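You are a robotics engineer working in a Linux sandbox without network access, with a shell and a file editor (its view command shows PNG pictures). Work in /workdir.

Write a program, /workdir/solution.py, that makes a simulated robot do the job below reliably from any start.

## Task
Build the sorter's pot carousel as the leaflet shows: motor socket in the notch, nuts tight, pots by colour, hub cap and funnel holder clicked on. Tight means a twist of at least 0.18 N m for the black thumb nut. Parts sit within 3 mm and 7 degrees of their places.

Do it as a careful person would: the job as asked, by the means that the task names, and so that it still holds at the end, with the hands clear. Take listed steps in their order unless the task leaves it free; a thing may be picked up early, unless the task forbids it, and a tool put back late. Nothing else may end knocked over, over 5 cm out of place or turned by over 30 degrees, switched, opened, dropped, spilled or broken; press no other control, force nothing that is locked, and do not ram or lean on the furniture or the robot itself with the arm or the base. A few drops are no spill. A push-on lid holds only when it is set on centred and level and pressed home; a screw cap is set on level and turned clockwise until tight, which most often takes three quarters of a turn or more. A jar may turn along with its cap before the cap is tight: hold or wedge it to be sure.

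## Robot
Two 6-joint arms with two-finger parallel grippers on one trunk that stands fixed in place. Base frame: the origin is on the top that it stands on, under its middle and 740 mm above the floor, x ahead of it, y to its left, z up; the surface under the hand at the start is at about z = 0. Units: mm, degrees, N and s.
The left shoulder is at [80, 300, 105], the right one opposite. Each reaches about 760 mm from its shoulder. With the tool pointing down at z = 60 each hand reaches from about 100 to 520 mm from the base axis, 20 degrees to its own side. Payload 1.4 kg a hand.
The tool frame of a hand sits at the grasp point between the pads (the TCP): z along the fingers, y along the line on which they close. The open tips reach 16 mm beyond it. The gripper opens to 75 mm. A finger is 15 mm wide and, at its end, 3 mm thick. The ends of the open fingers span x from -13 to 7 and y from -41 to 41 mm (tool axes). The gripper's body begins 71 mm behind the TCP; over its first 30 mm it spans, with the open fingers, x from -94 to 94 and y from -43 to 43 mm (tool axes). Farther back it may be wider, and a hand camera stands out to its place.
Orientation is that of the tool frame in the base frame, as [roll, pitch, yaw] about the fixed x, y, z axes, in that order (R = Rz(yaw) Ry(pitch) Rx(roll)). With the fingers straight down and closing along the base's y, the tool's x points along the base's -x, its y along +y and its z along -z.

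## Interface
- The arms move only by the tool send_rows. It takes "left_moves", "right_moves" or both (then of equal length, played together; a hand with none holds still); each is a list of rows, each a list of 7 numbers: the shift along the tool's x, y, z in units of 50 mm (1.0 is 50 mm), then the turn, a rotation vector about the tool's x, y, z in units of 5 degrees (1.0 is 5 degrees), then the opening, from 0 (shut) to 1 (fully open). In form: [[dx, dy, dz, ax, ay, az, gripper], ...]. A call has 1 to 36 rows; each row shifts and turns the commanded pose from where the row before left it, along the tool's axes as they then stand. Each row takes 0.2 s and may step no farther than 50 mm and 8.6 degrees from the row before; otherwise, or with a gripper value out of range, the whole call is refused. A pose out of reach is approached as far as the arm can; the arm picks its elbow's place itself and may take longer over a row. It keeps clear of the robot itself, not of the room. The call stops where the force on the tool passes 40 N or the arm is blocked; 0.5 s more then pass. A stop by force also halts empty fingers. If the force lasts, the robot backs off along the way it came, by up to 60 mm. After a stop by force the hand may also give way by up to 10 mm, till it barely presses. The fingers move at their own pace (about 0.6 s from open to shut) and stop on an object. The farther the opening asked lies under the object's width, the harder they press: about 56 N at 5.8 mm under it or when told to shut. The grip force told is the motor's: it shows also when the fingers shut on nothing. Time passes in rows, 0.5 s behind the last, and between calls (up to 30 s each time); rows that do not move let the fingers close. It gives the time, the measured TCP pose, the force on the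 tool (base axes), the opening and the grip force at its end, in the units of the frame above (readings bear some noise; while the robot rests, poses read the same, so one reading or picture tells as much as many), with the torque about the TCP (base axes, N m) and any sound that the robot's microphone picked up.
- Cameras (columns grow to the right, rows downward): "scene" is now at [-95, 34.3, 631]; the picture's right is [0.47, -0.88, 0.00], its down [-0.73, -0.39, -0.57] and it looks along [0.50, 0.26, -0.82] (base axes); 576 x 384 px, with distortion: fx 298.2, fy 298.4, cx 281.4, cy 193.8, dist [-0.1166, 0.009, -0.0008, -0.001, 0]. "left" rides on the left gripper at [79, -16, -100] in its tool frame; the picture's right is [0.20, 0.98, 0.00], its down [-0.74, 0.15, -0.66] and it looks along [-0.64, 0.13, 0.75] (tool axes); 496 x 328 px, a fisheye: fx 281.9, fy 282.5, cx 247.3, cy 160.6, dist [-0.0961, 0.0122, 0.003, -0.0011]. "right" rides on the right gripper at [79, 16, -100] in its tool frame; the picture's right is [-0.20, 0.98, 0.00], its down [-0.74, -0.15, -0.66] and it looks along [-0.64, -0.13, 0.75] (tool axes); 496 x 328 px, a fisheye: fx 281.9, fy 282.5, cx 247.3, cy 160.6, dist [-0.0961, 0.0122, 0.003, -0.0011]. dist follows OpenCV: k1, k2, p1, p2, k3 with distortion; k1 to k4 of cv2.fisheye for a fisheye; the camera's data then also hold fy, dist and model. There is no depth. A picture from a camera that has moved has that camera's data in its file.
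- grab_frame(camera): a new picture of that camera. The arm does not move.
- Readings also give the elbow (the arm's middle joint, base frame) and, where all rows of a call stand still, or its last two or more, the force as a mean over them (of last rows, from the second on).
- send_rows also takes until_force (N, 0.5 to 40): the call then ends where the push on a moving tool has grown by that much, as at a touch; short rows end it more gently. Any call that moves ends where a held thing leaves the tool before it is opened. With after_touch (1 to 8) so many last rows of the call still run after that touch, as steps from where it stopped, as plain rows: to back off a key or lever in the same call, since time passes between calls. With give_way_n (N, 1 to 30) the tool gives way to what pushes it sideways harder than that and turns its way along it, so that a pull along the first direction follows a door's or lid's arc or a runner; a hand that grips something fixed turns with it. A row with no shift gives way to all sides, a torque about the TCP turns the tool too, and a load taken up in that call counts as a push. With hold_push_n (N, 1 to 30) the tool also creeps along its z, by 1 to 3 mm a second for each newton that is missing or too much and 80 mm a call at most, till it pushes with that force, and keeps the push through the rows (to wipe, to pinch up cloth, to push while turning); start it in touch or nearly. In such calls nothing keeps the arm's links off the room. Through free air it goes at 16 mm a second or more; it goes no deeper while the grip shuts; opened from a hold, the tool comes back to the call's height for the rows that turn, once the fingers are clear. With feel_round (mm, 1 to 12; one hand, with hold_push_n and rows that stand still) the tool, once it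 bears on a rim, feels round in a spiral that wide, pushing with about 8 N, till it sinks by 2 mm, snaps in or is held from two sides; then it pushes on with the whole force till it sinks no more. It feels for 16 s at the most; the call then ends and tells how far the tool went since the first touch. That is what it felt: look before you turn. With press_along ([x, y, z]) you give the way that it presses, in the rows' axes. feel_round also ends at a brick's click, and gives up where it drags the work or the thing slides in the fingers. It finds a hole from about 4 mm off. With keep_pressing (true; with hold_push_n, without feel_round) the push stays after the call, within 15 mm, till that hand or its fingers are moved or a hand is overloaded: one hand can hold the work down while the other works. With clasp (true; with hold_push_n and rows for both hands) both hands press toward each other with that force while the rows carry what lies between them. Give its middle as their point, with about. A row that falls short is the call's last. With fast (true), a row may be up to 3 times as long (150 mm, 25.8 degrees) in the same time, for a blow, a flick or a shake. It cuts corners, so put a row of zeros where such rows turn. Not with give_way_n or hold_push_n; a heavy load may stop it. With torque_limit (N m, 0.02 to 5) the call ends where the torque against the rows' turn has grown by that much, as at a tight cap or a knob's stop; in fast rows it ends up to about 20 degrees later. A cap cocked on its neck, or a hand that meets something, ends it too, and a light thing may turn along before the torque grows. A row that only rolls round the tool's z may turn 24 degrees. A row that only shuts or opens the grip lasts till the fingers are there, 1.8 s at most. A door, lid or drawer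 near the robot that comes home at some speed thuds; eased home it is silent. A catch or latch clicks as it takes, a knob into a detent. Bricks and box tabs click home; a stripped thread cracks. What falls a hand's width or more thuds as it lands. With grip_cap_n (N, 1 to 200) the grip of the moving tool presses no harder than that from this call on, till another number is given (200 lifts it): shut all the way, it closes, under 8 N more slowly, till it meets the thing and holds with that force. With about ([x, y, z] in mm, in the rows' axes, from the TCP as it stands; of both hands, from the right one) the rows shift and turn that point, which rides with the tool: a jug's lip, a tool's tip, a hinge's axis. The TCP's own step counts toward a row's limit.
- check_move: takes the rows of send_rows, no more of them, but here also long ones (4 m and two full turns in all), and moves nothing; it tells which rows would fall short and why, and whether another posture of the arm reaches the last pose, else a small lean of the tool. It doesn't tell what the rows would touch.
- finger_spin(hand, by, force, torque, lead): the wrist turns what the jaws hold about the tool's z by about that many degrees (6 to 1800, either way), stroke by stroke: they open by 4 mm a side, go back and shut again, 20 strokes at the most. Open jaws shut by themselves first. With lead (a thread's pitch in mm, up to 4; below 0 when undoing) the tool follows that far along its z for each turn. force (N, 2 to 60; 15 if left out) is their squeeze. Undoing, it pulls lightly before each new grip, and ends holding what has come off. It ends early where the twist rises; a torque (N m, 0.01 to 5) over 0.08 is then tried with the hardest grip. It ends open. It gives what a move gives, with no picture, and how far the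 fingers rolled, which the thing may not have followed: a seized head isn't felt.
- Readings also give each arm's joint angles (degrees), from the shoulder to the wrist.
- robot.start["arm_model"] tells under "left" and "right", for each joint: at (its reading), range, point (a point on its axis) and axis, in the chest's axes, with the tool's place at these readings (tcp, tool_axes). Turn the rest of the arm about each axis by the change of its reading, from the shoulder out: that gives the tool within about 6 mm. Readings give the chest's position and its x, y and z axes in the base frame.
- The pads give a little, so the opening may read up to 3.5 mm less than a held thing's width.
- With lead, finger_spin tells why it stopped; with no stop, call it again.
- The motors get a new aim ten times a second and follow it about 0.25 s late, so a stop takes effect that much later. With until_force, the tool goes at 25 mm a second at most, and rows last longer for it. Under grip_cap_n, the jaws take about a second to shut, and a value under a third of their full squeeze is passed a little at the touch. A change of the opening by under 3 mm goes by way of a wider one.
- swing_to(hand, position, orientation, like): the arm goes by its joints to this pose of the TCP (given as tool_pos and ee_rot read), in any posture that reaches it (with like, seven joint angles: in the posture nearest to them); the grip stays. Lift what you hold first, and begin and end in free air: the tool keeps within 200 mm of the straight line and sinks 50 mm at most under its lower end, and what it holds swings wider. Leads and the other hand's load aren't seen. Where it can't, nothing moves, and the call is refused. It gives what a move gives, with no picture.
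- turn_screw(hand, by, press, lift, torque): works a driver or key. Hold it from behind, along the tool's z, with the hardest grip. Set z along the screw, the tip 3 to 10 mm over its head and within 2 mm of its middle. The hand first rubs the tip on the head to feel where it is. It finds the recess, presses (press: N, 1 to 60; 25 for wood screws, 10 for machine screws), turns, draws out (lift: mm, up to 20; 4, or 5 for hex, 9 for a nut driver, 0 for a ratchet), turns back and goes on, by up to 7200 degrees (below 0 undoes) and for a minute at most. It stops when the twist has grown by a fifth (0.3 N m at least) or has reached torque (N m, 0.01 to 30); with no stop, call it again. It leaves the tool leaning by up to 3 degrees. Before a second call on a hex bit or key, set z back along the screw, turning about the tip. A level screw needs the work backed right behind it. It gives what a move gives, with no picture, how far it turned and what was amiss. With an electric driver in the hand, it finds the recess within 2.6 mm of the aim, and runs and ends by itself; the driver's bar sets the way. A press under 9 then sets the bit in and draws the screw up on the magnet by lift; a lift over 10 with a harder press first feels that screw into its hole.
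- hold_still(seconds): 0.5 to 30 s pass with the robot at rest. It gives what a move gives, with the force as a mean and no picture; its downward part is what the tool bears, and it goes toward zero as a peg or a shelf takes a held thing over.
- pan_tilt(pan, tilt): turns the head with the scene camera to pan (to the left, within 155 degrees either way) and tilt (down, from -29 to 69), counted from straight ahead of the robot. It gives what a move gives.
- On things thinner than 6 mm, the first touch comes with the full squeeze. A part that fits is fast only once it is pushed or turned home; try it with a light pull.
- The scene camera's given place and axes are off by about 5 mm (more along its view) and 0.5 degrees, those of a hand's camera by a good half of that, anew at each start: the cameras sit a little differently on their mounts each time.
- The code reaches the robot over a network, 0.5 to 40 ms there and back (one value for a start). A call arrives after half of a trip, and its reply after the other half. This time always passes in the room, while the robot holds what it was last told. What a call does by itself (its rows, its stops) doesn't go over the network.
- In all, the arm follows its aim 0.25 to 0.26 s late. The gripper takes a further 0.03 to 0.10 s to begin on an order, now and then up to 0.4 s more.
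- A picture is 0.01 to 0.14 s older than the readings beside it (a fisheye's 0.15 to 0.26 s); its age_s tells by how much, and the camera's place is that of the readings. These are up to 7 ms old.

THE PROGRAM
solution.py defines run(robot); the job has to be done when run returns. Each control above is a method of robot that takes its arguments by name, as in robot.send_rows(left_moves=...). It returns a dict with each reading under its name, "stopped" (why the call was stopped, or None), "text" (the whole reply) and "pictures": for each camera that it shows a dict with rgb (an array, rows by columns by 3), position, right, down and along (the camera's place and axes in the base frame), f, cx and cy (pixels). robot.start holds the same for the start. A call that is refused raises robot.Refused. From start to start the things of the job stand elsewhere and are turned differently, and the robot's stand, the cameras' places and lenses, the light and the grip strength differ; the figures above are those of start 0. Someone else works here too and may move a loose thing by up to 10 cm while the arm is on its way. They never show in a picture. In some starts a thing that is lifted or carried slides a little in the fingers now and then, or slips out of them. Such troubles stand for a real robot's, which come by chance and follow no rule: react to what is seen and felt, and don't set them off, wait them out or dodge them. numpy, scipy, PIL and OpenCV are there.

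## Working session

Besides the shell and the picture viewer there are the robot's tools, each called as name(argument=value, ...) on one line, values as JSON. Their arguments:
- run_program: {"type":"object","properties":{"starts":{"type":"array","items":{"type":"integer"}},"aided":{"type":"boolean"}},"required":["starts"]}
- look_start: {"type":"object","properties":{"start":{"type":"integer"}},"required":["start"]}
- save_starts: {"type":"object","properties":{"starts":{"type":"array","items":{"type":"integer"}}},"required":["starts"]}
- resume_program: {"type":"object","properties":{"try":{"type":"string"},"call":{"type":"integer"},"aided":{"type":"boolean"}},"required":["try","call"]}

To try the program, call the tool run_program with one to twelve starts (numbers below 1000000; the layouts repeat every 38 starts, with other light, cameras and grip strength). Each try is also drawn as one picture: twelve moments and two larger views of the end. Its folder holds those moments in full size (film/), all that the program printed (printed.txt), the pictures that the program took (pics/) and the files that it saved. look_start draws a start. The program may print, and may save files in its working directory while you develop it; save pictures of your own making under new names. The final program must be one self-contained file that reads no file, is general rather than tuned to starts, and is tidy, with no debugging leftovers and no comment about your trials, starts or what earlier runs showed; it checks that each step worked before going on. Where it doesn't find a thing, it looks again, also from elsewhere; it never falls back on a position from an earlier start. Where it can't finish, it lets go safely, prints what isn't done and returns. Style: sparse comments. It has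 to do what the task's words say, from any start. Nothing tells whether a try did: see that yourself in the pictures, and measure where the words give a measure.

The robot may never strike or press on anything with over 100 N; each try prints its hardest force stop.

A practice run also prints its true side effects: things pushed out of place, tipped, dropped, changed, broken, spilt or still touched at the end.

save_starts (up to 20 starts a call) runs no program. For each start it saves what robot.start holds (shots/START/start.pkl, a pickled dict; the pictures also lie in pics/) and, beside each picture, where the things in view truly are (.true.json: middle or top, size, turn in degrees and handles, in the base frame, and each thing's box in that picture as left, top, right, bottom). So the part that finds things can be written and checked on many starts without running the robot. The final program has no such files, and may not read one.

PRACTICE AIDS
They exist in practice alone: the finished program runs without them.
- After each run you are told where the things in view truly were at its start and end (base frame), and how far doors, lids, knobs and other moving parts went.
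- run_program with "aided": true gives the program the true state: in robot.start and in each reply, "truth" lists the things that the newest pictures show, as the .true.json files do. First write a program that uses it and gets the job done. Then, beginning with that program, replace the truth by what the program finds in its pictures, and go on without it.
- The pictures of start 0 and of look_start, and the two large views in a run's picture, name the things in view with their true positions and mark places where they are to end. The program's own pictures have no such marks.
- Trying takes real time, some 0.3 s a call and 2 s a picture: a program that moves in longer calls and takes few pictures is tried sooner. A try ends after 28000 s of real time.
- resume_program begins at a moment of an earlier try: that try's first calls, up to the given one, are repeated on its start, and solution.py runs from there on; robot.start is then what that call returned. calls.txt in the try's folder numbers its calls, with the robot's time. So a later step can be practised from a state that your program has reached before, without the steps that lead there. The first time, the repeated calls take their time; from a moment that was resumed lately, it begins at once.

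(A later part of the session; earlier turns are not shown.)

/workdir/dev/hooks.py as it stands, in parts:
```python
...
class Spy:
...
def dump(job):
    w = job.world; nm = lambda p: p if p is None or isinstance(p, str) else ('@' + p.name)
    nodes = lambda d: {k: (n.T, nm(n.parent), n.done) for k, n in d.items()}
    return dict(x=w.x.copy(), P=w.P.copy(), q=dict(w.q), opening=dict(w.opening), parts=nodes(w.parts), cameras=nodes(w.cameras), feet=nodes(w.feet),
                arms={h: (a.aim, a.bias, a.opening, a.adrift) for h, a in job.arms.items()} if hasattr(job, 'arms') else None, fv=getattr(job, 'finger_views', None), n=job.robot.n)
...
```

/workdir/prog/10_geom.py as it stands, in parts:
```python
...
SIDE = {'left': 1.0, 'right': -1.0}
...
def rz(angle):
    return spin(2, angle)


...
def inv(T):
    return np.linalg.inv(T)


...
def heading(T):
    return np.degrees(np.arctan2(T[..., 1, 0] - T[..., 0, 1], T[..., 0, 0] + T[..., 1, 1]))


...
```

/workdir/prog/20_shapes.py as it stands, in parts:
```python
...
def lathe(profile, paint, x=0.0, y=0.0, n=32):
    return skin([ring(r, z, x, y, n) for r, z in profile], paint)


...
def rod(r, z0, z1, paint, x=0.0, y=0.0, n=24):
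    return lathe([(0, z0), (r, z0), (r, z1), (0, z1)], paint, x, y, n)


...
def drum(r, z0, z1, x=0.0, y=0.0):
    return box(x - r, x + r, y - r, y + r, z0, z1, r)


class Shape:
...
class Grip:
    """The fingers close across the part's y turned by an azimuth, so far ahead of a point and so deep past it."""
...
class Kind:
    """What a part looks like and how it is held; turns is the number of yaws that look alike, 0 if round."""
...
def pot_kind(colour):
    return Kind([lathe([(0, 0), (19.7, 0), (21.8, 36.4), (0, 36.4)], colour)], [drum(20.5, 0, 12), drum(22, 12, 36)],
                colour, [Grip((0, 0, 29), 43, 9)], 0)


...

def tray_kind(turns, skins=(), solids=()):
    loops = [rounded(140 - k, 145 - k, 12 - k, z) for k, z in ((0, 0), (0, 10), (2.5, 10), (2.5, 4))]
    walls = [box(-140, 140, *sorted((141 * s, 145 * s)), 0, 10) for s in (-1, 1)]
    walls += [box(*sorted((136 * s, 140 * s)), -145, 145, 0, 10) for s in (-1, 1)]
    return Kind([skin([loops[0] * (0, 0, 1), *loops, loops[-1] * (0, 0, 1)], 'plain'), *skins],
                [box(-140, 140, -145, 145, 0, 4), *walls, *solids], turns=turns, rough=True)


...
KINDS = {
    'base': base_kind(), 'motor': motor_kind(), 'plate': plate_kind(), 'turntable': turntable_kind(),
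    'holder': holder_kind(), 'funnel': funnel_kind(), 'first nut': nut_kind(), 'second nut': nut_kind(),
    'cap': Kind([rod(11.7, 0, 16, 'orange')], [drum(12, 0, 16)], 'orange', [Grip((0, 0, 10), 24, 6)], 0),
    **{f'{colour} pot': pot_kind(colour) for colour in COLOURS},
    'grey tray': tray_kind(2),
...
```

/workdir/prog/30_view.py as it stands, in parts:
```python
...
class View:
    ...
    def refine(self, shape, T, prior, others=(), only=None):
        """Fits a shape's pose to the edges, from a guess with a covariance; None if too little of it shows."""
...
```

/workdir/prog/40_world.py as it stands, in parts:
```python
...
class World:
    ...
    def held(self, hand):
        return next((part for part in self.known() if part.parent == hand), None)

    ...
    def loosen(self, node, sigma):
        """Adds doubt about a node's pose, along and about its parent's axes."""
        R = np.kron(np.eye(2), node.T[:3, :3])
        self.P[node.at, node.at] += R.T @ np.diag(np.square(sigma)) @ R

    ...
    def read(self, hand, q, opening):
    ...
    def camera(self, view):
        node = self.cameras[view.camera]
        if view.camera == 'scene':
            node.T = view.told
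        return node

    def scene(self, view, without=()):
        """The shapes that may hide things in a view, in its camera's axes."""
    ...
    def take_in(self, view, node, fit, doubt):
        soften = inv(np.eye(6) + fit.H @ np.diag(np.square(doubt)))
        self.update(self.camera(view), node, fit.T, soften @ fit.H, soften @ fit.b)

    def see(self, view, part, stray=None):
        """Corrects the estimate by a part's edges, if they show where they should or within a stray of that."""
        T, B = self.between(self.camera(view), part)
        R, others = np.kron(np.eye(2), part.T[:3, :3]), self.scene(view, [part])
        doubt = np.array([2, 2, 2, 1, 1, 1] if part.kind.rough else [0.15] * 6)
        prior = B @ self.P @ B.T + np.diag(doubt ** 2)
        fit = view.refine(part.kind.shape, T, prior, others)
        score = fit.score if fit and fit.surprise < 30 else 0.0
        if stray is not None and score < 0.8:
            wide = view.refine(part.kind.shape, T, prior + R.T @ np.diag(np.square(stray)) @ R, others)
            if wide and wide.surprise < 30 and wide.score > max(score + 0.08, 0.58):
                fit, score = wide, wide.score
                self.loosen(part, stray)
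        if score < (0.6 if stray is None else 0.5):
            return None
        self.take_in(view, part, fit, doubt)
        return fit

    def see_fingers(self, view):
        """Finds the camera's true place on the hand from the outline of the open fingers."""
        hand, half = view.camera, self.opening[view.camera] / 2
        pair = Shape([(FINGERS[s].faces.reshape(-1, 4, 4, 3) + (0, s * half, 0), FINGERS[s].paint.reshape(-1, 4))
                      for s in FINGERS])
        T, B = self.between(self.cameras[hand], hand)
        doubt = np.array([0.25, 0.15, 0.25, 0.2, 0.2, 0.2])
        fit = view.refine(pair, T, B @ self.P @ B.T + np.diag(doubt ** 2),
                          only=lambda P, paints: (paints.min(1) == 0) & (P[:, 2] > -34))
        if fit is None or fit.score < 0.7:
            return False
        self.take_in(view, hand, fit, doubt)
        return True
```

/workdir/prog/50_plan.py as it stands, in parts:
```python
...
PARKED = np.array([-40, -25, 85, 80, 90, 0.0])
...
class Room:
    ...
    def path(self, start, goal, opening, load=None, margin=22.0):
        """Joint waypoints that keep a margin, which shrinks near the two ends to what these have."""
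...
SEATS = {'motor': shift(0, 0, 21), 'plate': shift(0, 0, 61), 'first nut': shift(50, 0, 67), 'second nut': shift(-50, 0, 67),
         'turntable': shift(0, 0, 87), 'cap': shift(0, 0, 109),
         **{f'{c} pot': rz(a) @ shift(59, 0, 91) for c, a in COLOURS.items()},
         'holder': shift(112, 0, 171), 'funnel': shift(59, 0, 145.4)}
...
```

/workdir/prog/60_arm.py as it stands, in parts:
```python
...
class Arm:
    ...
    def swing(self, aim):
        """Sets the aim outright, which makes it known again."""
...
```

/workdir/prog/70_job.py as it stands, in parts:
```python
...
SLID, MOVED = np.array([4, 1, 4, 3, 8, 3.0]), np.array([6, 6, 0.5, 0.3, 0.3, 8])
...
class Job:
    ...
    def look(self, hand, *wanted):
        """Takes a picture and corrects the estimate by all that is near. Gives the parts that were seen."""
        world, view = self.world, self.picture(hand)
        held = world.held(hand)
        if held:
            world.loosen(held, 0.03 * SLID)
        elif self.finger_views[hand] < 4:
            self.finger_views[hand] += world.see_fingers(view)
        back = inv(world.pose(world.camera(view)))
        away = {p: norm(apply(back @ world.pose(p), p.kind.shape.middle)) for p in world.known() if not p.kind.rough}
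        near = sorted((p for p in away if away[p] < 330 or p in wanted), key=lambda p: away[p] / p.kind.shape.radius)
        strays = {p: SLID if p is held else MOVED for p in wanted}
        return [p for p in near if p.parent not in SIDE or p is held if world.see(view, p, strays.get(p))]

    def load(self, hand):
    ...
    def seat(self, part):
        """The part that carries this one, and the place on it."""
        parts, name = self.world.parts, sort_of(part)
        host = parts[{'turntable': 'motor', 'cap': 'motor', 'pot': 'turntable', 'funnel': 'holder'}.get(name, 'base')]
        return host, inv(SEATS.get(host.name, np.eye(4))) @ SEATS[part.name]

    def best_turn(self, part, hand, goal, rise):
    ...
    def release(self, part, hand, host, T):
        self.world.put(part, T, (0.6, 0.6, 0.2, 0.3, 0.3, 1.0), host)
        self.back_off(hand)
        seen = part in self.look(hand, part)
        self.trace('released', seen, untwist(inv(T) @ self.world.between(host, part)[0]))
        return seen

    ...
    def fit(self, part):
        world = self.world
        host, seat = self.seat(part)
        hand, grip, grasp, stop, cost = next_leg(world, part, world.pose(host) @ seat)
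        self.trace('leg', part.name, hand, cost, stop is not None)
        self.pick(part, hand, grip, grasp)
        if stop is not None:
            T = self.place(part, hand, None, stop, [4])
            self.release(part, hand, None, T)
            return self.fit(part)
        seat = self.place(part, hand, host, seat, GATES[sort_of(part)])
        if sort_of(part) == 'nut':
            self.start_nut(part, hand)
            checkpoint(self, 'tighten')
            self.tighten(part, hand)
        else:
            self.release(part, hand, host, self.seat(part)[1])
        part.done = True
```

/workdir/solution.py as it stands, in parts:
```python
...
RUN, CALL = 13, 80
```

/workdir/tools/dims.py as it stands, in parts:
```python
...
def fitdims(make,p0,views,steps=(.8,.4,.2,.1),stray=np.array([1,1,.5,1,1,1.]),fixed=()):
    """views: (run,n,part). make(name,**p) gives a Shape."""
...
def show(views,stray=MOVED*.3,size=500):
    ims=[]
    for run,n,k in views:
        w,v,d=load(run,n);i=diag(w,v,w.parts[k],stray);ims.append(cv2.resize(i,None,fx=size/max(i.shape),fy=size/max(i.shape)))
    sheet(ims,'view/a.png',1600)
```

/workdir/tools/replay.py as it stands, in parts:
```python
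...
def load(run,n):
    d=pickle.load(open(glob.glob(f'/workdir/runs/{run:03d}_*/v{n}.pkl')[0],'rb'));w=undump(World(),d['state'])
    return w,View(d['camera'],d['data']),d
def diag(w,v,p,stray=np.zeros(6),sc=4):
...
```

View /workdir/view/a.png

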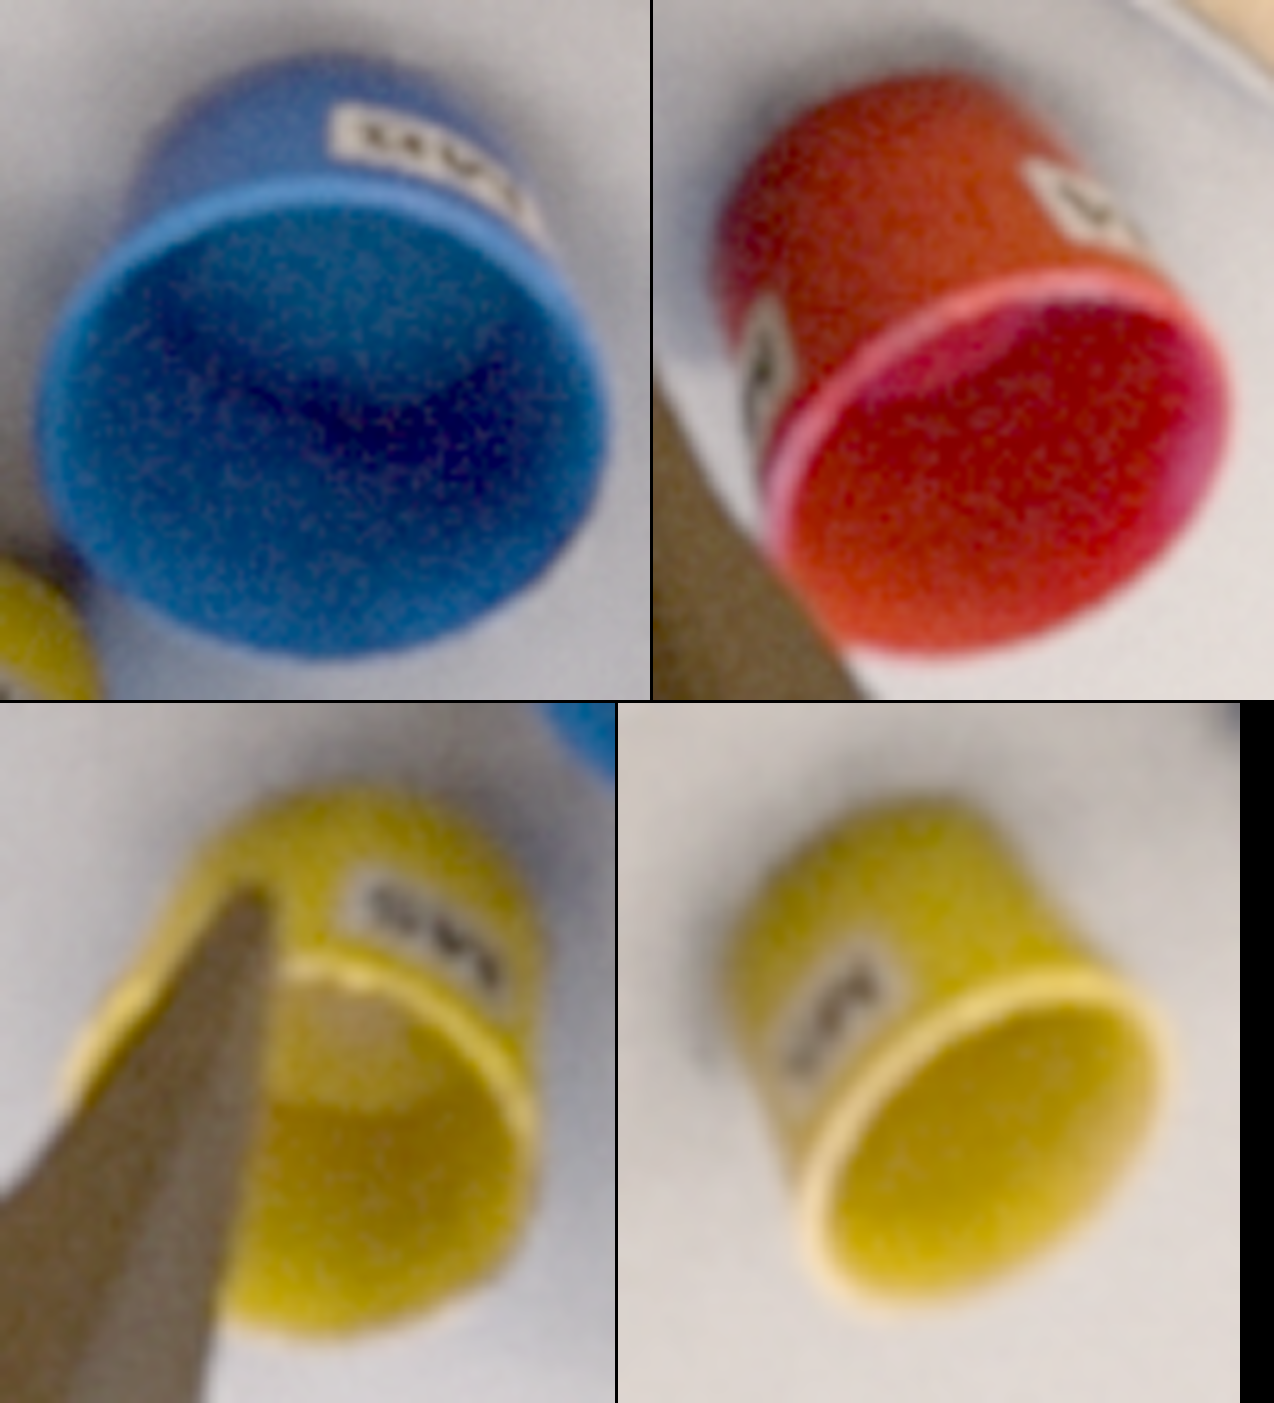

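```bash
cd /workdir && export OMP_NUM_THREADS=1 OPENBLAS_NUM_THREADS=1
python3 -c "
exec(open('tools/dims.py').read())
print({t['name']:t.get('size') for t in json.load(open('shots/7/pics/000_scene.true.json'))['things']} if 0 else list(json.load(open('shots/7/pics/000_scene.true.json')).keys()))
w,v,d=load(15,690);print({t['name']:t.get('size') for t in d['truth']})
def make(k,r0,r1,t,h): return Shape([lathe([(0,0),(r0,0),(r1,h),(r1-t,h),(r0-1.5,2),(0,2)],k.split()[0])])
V=[(15,704,'blue pot'),(15,706,'blue pot'),(15,706,'red pot'),(15,704,'red pot'),(15,706,'yellow pot'),(15,704,'yellow pot')]
fitdims(make,dict(r0=19.6,r1=22.8,t=2,h=36),V,steps=(.3,.15),fixed=['h'])
"
```

```text
['time_s', 'things']
{'carousel base': [220.0, 140.0, 187.0], 'stepper motor': [42.0, 49.0, 97.0], 'motor plate': [124.0, 42.0, 6.0], 'turntable': [176.0, 176.0, 22.0], 'red sorting pot': [46.0, 44.0, 36.0], 'yellow sorting pot': [46.0, 44.0, 36.0], 'green sorting pot': [46.0, 44.0, 36.0], 'blue sorting pot': [46.0, 44.0, 36.0], 'feed funnel': [48.0, 48.0, 46.0], 'black thumb nut': [26.0, 26.0, 14.0], 'hub cap': [24.0, 24.0, 16.0], 'funnel holder': [91.0, 54.0, 20.0], 'carousel leaflet': [420.0, 193.0, 265.0], 'teal club t-shirt': None, 'white motor tray': [290.0, 280.0, 40.0]}
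0.3 0.513 {'r0': 19.9, 'r1': 22.5, 't': 2.6, 'h': 36}
0.15 0.513 {'r0': 19.9, 'r1': 22.5, 't': 2.6, 'h': 36}
```

```bash
cd /workdir && export OMP_NUM_THREADS=1 OPENBLAS_NUM_THREADS=1
python3 -c "
exec(open('tools/dims.py').read())
def make(k,r0,r1,t,h): return Shape([lathe([(0,0),(r0,0),(r1,h),(r1-t,h),(0,h-20)],k.split()[0])])
V=[(15,704,'blue pot'),(15,706,'blue pot'),(15,706,'red pot'),(15,704,'red pot'),(15,706,'yellow pot'),(15,704,'yellow pot'),(15,690,'yellow pot'),(15,690,'blue pot')]
p=fitdims(make,dict(r0=19.8,r1=22.3,t=2,h=36),V,steps=(.3,.15))
for k in KINDS:
    if 'pot' in k: KINDS[k].shape=make(k,**p)
show(V[:6])
"
```

```text
0.3 0.589 {'r0': 19.8, 'r1': 22.6, 't': 2.3, 'h': 35.4}
0.15 0.59 {'r0': 19.8, 'r1': 22.6, 't': 2.3, 'h': 35.4}
blue pot score 0.75 surprise 2.8 n 282 [ 0.6  -0.35  1.18  0.28  0.15  0.2 ] {'blue/blue': (161, 0.63), 'none/blue': (121, 0.8)}
blue pot score 0.70 surprise 7.6 n 387 [ 0.72 -0.64  1.79  0.38  0.32  0.25] {'blue/blue': (218, 0.57), 'none/blue': (169, 0.75)}
red pot score 0.78 surprise 3.8 n 316 [0.68 0.24 1.57 0.26 0.27 0.1 ] {'none/red': (151, 0.86), 'red/red': (164, 0.56)}
red pot score 0.81 surprise 1.4 n 274 [ 0.73 -0.56  0.91  0.16  0.14  0.08] {'none/red': (134, 0.91), 'red/red': (140, 0.49)}
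yellow pot score 0.89 surprise 1.6 n 166 [0.68 0.7  0.83 0.2  0.18 0.42] {'yellow/yellow': (83, 0.54), 'none/yellow': (84, 1.0)}
yellow pot score 0.89 surprise 0.5 n 194 [0.8  0.62 0.42 0.14 0.   0.47] {'yellow/yellow': (87, 0.5), 'none/yellow': (108, 0.98)}
```

View /workdir/view/a.png

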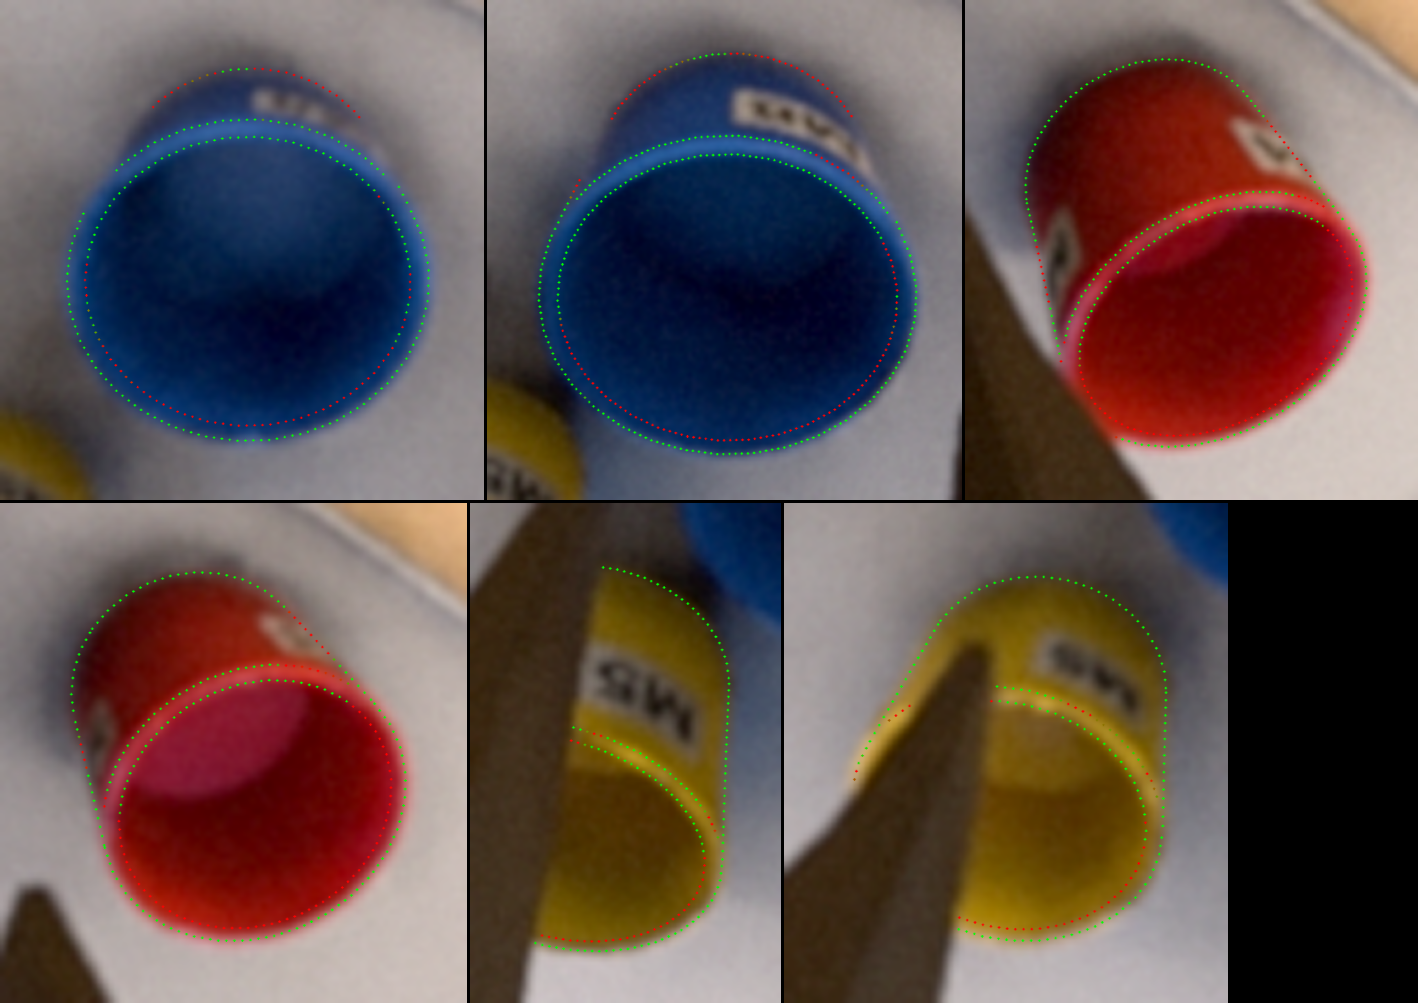

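```bash
cd /workdir && cat >> tools/ed.py <<'E'
def sub(f,a,b):
    f='/workdir/'+f; s=open(f).read(); assert s.count(a)==1,(f,a[:60],s.count(a)); open(f,'w').write(s.replace(a,b))
def between(f,a,z,b):
    """replace from the start of a up to (not including) z"""
    f='/workdir/'+f; s=open(f).read(); assert s.count(a)==1,(f,a,s.count(a)); i=s.index(a); j=s.index(z,i+len(a)) if z else len(s); open(f,'w').write(s[:i]+b+s[j:])
E
python3 - <<'E'
exec(open('/workdir/tools/ed.py').read())
sub('prog/20_shapes.py',"[(0, 0), (19.7, 0), (21.8, 36.4), (0, 36.4)], colour)]","[(0, 0), (19.8, 0), (22.4, 36), (20.2, 36), (0, 16)], colour)]")
sub('prog/20_shapes.py',"""    'cap': Kind([rod(11.7, 0, 16, 'orange')], [drum(12, 0, 16)], 'orange', [Grip((0, 0, 10), 24, 6)], 0),
""","""    'cap': cap_kind(),
""")
sub('prog/20_shapes.py',"def tray_kind(","""def cap_kind():
    profile = [(0, 0), (8.2, 0), (8.2, 3.3), (11.8, 3.3), (11.8, 16), (0, 16)]
    return Kind([lathe(profile, 'orange')], [drum(8.5, 0, 4), drum(12, 4, 16)], 'orange', [Grip((0, 0, 10), 24, 5.5)], 0)


def tray_kind(""")
between('prog/40_world.py','    def see(self','    def see_fingers','''    def see(self, view, part, stray=None, loose=None):
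        """Corrects the estimate by a part's edges, if they show where they should or where loose may have strayed."""
        T, B = self.between(self.camera(view), part)
        others, loose = self.scene(view, [part]), loose or part
        doubt = np.array([2, 2, 2, 1, 1, 1] if part.kind.rough else [0.15] * 6)
        prior = B @ self.P @ B.T + np.diag(doubt ** 2)
        fit = view.refine(part.kind.shape, T, prior, others)
        score = fit.score if fit and fit.surprise < 30 else 0.0
        if stray is not None and score < 0.8:
            D = B[:, loose.at] @ np.kron(np.eye(2), loose.T[:3, :3]).T * stray
            wide = view.refine(part.kind.shape, T, prior + D @ D.T, others)
            if wide and wide.surprise < 30 and wide.count > 45 and wide.score > max(score + 0.08, 0.58):
                fit, score = wide, wide.score
                self.loosen(loose, stray)
        if score < (0.6 if stray is None else 0.5) or fit.count < 25:
            return None
        self.take_in(view, part, fit, doubt)
        return fit

''')
sub('prog/70_job.py',"""        strays = {p: SLID if p is held else MOVED for p in wanted}
        return [p for p in near if p.parent not in SIDE or p is held if world.see(view, p, strays.get(p))]
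""","""        strays = {p: (SLID, p) if p is held else (MOVED, world.parts['base'] if p.done else p) for p in wanted}
        return [p for p in near if p.parent not in SIDE or p is held if world.see(view, p, *strays.get(p, ()))]
""")
sub('prog/70_job.py',"'cap': 'motor'","'cap': 'turntable'")
sub('prog/70_job.py',"""        return host, inv(SEATS.get(host.name, np.eye(4))) @ SEATS[part.name]
""","""        seat = inv(SEATS.get(host.name, np.eye(4))) @ SEATS[part.name]
        if name == 'pot':
            seat = rz(-90 * np.round(heading(self.world.between(parts['base'], host)[0]) / 90)) @ seat
        return host, seat
""")
sub('prog/70_job.py',"self.release(part, hand, host, self.seat(part)[1])","self.release(part, hand, host, seat)")
E
./go 15 674
```

```text
1605 solution.py
```

resume_program(try="015_start33", call=674, aided=true)

```text
start 33: the program ran to its end; ended at 1164 s after 64 calls; force stops 0; side effects: none; picture: runs/016_start33/film.png
truly, at the start (base frame, mm): carousel base middle [371.0, 232.0, 94.0], turned 13.0 degrees; stepper motor middle [126.0, 34.0, 49.0], turned 85.0 degrees; motor plate middle [342.0, 2.0, 15.0], turned -90.0 degrees; turntable middle [388.0, 575.0, 15.0], turned -90.0 degrees; red sorting pot middle [248.0, 548.0, 22.0], turned -90.0 degrees; yellow sorting pot middle [324.0, 446.0, 22.0], turned -103.0 degrees; green sorting pot middle [62.0, 452.0, 18.0], turned 129.0 degrees; blue sorting pot middle [254.0, 463.0, 22.0], turned -90.0 degrees; feed funnel middle [438.0, -121.0, 31.0], turned -90.0 degrees; black thumb nut middle [243.0, 9.0, 11.0], turned -21.0 degrees; black thumb nut middle [195.0, -71.0, 7.0], turned -55.0 degrees; hub cap middle [419.0, 459.0, 12.0], turned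 -108.0 degrees; funnel holder middle [435.0, -3.0, 14.0], turned -90.0 degrees; teal club t-shirt middle [331.0, -342.0, 39.0], its own corners (two of the hem, then the upper outer ends) [[412.0, -347.0, 6.0], [336.0, -365.0, 5.0], [315.0, -244.0, 5.0], [392.0, -415.0, 7.0]], the middle of its top edge [239.0, -290.0, 6.0], 17% lying open; shirt basket middle [340.0, -332.0, 40.0], turned 180.0 degrees; grey pot tray middle [350.0, 533.0, 5.0], turned -90.0 degrees
truly, at the end (base frame, mm): carousel base middle [372.0, 232.0, 94.0], turned 12.0 degrees; turntable middle [347.0, 227.0, 98.0], turned -167.0 degrees; yellow sorting pot middle [324.0, 446.0, 22.0], turned -103.0 degrees; green sorting pot middle [125.0, 460.0, 18.0], turned 128.0 degrees; blue sorting pot middle [360.0, 169.0, 109.0], turned -149.0 degrees; feed funnel middle [438.0, -121.0, 31.0], turned -90.0 degrees; hub cap middle [347.0, 227.0, 117.0], turned -151.0 degrees; funnel holder middle [435.0, -3.0, 14.0], turned -90.0 degrees; teal club t-shirt middle [331.0, -342.0, 39.0], its own corners (two of the hem, then the upper outer ends) [[412.0, -347.0, 6.0], [336.0, -365.0, 5.0], [315.0, -244.0, 5.0], [392.0, -415.0, 7.0]], the middle of its top edge [239.0, -290.0, 6.0], 17% lying open; grey pot tray middle [350.0, 533.0, 5.0], turned -90.0 degrees; shirt basket middle [340.0, -332.0, 40.0], turned 180.0 degrees; green plug middle [260.0, 732.0, 7.0], turned 180.0 degrees
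[0 0] [-0.4  -0.29  6.56 -0.22 -0.45 -0.05]
[696] down [-0.17 -0.06  0.48  0.09 -0.27 -0.05]
[697] press 6 [ 0.21  0.28 -0.62  0.03 -0.33 -0.15] [-0.06  0.22 -0.09  0.09 -0.26 -0.2 ]
   TEXT 698 send_rows heard: snap
[698] press 12 [ 0.24  0.54 -2.41  0.05 -0.45 -0.13] [-0.08  0.32  0.2  -0.22 -0.35 -0.21]
[699] press 18 [ 0.29  0.84 -3.11  0.03 -0.49 -0.06] [-0.05  0.4   0.28 -0.34 -0.37 -0.1 ]
[700] press 24 [ 0.5   0.57 -4.25 -0.01 -0.64 -0.11] [-0.1   0.45  0.5  -0.48 -0.45 -0.21]
[701] press 30 [ 0.43  0.61 -5.07 -0.04 -0.67 -0.11] [-0.1   0.51  0.62 -0.62 -0.46 -0.21]
[702] press 36 [ 1.33 -0.05 -9.28 -0.6  -1.3  -0.12] [-0.08  1.11  1.   -0.74 -0.47 -0.2 ]
  look 704 l turnta 0.91/3, cap* 0.66/0, yellow 0.81/2  cap~[-0.7  0.  -0.9] turnta~[-0.3  0.4  0.8]
[704] end [ 0.68  0.08 -1.73  0.09 -0.46 -0.15]
  look 707 l turnta 0.92/1, cap 0.77/3, yellow 0.86/0  cap~[-1.   0.4  0.7]
[707] released True [ 0.6  -0.31 -0.14  0.05  0.12 -0.02]
CK 707 blue pot  t=0 cpu=4
[707] leg blue pot left 0.1 False
  look 709 l base 0.76/1, turnta 0.85/2, bluepo* 0.71/5, redpot* 0.79/1, yellow 0.85/12  blue p~[-0.1  0.8  0.6]
  look 711 l base 0.89/1, bluepo 0.66/5, redpot* 0.77/3, yellow 0.78/1  blue p~[-0.2  0.7  0.7]
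  look 713 l base 0.87/0, bluepo 0.66/3, redpot* 0.82/3, yellow 0.76/1  blue p~[-0.2  0.7  0.8]
[715] gripped 42.9 43
  look 717 l base 0.89/1, bluepo 0.56/2, redpot 0.81/2, yellow 0.78/2  blue p~[-0.5  1.   1.2]
  look 719 l base 0.79/2, turnta 0.90/1, bluepo 0.57/1  blue p~[-0.7  1.8  2.3] turnta~[0.2 1.1 0.3]
  look 721 l base 0.80/1, turnta 0.95/4, bluepo 0.56/1, cap 0.91/3  blue p~[-0.5  2.3  2.9] turnta~[0.3 1.1 0.4]
  look 726 l base 0.81/0, turnta 0.92/1, bluepo 0.59/0, cap 0.94/3  blue p~[-1.4  1.8  2.3] turnta~[0.3 1.1 0.4]
[726] gate 7.2 [0 0] [ 0.6  -0.79  4.88 -0.42 -0.35 -0.12]
[727] down [ 0.24  0.03  1.87  0.03  0.05 -0.1 ]
[728] press 5 [ 0.31  0.53  0.64  0.08  0.   -0.13] [ 0.08 -0.   -0.16  0.09 -0.04 -0.04]
  look 730 l base 0.79/1, turnta 0.77/6, bluepo 0.71/0, cap 0.90/3  blue p~[-1.2  1.7  2.9] turnta~[0.3 1.  0.3]
[730] end [ 0.49 -0.48  1.57  0.06 -0.16 -0.19]
  look 733 l base 0.83/0, turnta 0.85/3, bluepo* 0.78/8, cap 0.96/1  blue p~[-0.2  1.8  1.5]
[733] released True [ 0.26 -0.38  1.14  0.61  0.29  0.92]
CK 733 green pot  t=0 cpu=6
[733] leg green pot left 0.3 False
  look 736 l greenp* 0.65/3  green ~[ 0.1 -0.2  0.1]
  look 738 l yellow 0.89/0  MISSED green pot
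TROUBLE the green pot is not where it was
CK 738 end  t=0 cpu=7
```

```bash
cd /workdir; cut -c1-200 runs/016*/printed.txt | head -150
```

```text
CK 674 cap  t=0 cpu=1
[674] leg cap left 0.03 False
  look 676 l base 0.93/0, redpot* 0.81/2, cap* 0.93/0  cap~[-0.4  1.  -0.2]
  look 678 l base 0.93/1, yellow* 0.92/0, cap* 0.96/2  cap~[-0.5  0.8 -0.2]
  look 680 l yellow 0.85/3, cap* 0.89/2  cap~[-0.8  0.8 -0.2]
[681] gripped 22.9 24
  look 683 l base 0.93/0, yellow 0.90/1, redpot* 0.70/0, cap* 0.94/0  cap~[-0.5  1.1 -0.1]
  look 685 l turnta 0.93/4, motor 0.78/1, cap* 0.56/1  cap~[-1.3  0.   0.5] turnta~[-0.3  0.1  0.9]
  look 687 l turnta 0.94/2, cap* 0.61/0, yellow 0.87/1  cap~[-1.   1.1  0.1] turnta~[-0.3  0.3  0.9]
  look 692 l turnta 0.89/2, cap* 0.63/1, yellow 0.81/1  cap~[-1.3  1.2 -0.4] turnta~[-0.2  0.5  0.9]
[692] gate 9 [0 0] [ 0.3   0.08  7.69 -0.24 -0.43  0.05]
  look 695 l turnta 0.88/2, cap* 0.65/0, yellow 0.84/0  cap~[-0.9  0.8 -0.6] turnta~[-0.2  0.5  0.8]
[695] gate 9 [0 0] [-0.4  -0.29  6.56 -0.22 -0.45 -0.05]
[696] down [-0.17 -0.06  0.48  0.09 -0.27 -0.05]
[697] press 6 [ 0.21  0.28 -0.62  0.03 -0.33 -0.15] [-0.06  0.22 -0.09  0.09 -0.26 -0.2 ]
   TEXT 698 send_rows heard: snap
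[698] press 12 [ 0.24  0.54 -2.41  0.05 -0.45 -0.13] [-0.08  0.32  0.2  -0.22 -0.35 -0.21]
[699] press 18 [ 0.29  0.84 -3.11  0.03 -0.49 -0.06] [-0.05  0.4   0.28 -0.34 -0.37 -0.1 ]
[700] press 24 [ 0.5   0.57 -4.25 -0.01 -0.64 -0.11] [-0.1   0.45  0.5  -0.48 -0.45 -0.21]
[701] press 30 [ 0.43  0.61 -5.07 -0.04 -0.67 -0.11] [-0.1   0.51  0.62 -0.62 -0.46 -0.21]
[702] press 36 [ 1.33 -0.05 -9.28 -0.6  -1.3  -0.12] [-0.08  1.11  1.   -0.74 -0.47 -0.2 ]
  look 704 l turnta 0.91/3, cap* 0.66/0, yellow 0.81/2  cap~[-0.7  0.  -0.9] turnta~[-0.3  0.4  0.8]
[704] end [ 0.68  0.08 -1.73  0.09 -0.46 -0.15]
  look 707 l turnta 0.92/1, cap 0.77/3, yellow 0.86/0  cap~[-1.   0.4  0.7]
[707] released True [ 0.6  -0.31 -0.14  0.05  0.12 -0.02]
CK 707 blue pot  t=0 cpu=4
[707] leg blue pot left 0.1 False
  look 709 l base 0.76/1, turnta 0.85/2, bluepo* 0.71/5, redpot* 0.79/1, yellow 0.85/12  blue p~[-0.1  0.8  0.6]
  look 711 l base 0.89/1, bluepo 0.66/5, redpot* 0.77/3, yellow 0.78/1  blue p~[-0.2  0.7  0.7]
  look 713 l base 0.87/0, bluepo 0.66/3, redpot* 0.82/3, yellow 0.76/1  blue p~[-0.2  0.7  0.8]
[715] gripped 42.9 43
  look 717 l base 0.89/1, bluepo 0.56/2, redpot 0.81/2, yellow 0.78/2  blue p~[-0.5  1.   1.2]
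  look 719 l base 0.79/2, turnta 0.90/1, bluepo 0.57/1  blue p~[-0.7  1.8  2.3] turnta~[0.2 1.1 0.3]
  look 721 l base 0.80/1, turnta 0.95/4, bluepo 0.56/1, cap 0.91/3  blue p~[-0.5  2.3  2.9] turnta~[0.3 1.1 0.4]
  look 726 l base 0.81/0, turnta 0.92/1, bluepo 0.59/0, cap 0.94/3  blue p~[-1.4  1.8  2.3] turnta~[0.3 1.1 0.4]
[726] gate 7.2 [0 0] [ 0.6  -0.79  4.88 -0.42 -0.35 -0.12]
[727] down [ 0.24  0.03  1.87  0.03  0.05 -0.1 ]
[728] press 5 [ 0.31  0.53  0.64  0.08  0.   -0.13] [ 0.08 -0.   -0.16  0.09 -0.04 -0.04]
  look 730 l base 0.79/1, turnta 0.77/6, bluepo 0.71/0, cap 0.90/3  blue p~[-1.2  1.7  2.9] turnta~[0.3 1.  0.3]
[730] end [ 0.49 -0.48  1.57  0.06 -0.16 -0.19]
  look 733 l base 0.83/0, turnta 0.85/3, bluepo* 0.78/8, cap 0.96/1  blue p~[-0.2  1.8  1.5]
[733] released True [ 0.26 -0.38  1.14  0.61  0.29  0.92]
CK 733 green pot  t=0 cpu=6
[733] leg green pot left 0.3 False
  look 736 l greenp* 0.65/3  green ~[ 0.1 -0.2  0.1]
  look 738 l yellow 0.89/0  MISSED green pot
TROUBLE the green pot is not where it was
CK 738 end  t=0 cpu=7
```

```bash
cd /workdir && head -12 runs/015_start33/calls.txt | cut -c1-200; sed -n '100,116p' runs/015_start33/calls.txt | cut -c1-160; python3 - <<'E'
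import glob,os,re
for r in ('013','015','016'):
    f=sorted(glob.glob(f'/workdir/runs/{r}*/v*.pkl'),key=lambda x:int(re.findall(r'v(\d+)',x)[-1]))
    t0=os.path.getmtime(f[0]);print(r,[(os.path.basename(x)[1:-4],int(os.path.getmtime(x)-t0)) for x in f[::max(1,len(f)//14)]])
E
nproc; uptime; ls -la --time-style=full-iso runs | tail -6
```

```text
1 0.8 s swing_to
2 1.6 s send_rows
3 1.6 s grab_frame
4 2.6 s swing_to
5 3.3 s send_rows
6 3.3 s grab_frame
7 6.9 s send_rows
8 12.7 s send_rows
9 12.7 s grab_frame
10 18.8 s send_rows
11 18.9 s grab_frame
12 22.1 s send_rows
100 167.6 s send_rows
101 168.9 s send_rows
102 168.9 s grab_frame
103 172.1 s send_rows
104 172.1 s grab_frame
105 176.0 s send_rows
106 176.1 s grab_frame
107 179.3 s send_rows
108 179.3 s grab_frame
109 180.6 s send_rows
110 183.2 s send_rows
111 184.3 s send_rows
112 186.2 s send_rows
113 186.2 s grab_frame
114 187.4 s send_rows
115 188.5 s send_rows
116 191.1 s send_rows
013 [('3', 0), ('13', 22), ('25', 49), ('40', 82), ('52', 112), ('69', 159), ('84', 191), ('94', 213), ('111', 263), ('131', 329), ('151', 387), ('171', 434), ('180', 450), ('195', 533), ('214', 613), ('230', 665), ('250', 731)]
015 [('82', 0), ('97', 40), ('113', 79), ('173', 207), ('233', 325), ('293', 468), ('353', 591), ('413', 695), ('473', 828), ('494', 866), ('508', 901), ('555', 1031), ('615', 1201), ('653', 1302), ('671', 1349), ('685', 1388), ('706', 1445)]
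016 [('676', 0), ('678', 3), ('680', 7), ('683', 12), ('685', 23), ('687', 30), ('692', 42), ('695', 49), ('704', 74), ('707', 79), ('709', 86), ('711', 90), ('713', 94), ('717', 101), ('719', 110), ('721', 115), ('726', 126), ('730', 134), ('733', 138), ('736', 145), ('738', 148)]
2
 21:35:33 up  3:31,  0 users,  load average: 0.02, 0.02, 0.00
drwxr-xr-x  4 agent agent 4096 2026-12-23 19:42:41.565523773 +0000 011_start27
drwxr-xr-x  4 agent agent 4096 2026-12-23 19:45:23.085529676 +0000 012_start27
drwxr-xr-x  4 agent agent 4096 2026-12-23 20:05:04.973572873 +0000 013_start33
drwxr-xr-x  4 agent agent 4096 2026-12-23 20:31:31.781630870 +0000 014_start33
drwxr-xr-x  4 agent agent 4096 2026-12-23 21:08:40.749712337 +0000 015_start33
drwxr-xr-x  4 agent agent 4096 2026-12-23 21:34:50.725769718 +0000 016_start33
```

```bash
cd /workdir
cat > dev/s1.py <<'E'
def run(robot):
    job = Job(Spy(robot)); w = job.world; out = []; t0 = time.time()
    def shot(cam):
        d = job.robot.grab_frame(camera=cam)['pictures'][cam]
        out.append(dict(state=dump(job), camera=cam, data=d, truth=job.robot.raw))
    for h, a in job.arms.items(): a.swing(a.q + [0, -6, -10, -3, 0, 0])
    for pan in (50, 10, -30):
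        job.robot.pan_tilt(pan=pan, tilt=52); shot('scene')
    for h, a in job.arms.items(): shot(h); a.swing(PARKED)
    for pan in (-30, 10, 50):
        job.robot.pan_tilt(pan=pan, tilt=52); shot('scene')
    pickle.dump(out, open('survey.pkl', 'wb')); print('real', t0, time.time())
E
./mk hooks s1
```

```text
1608 solution.py
```

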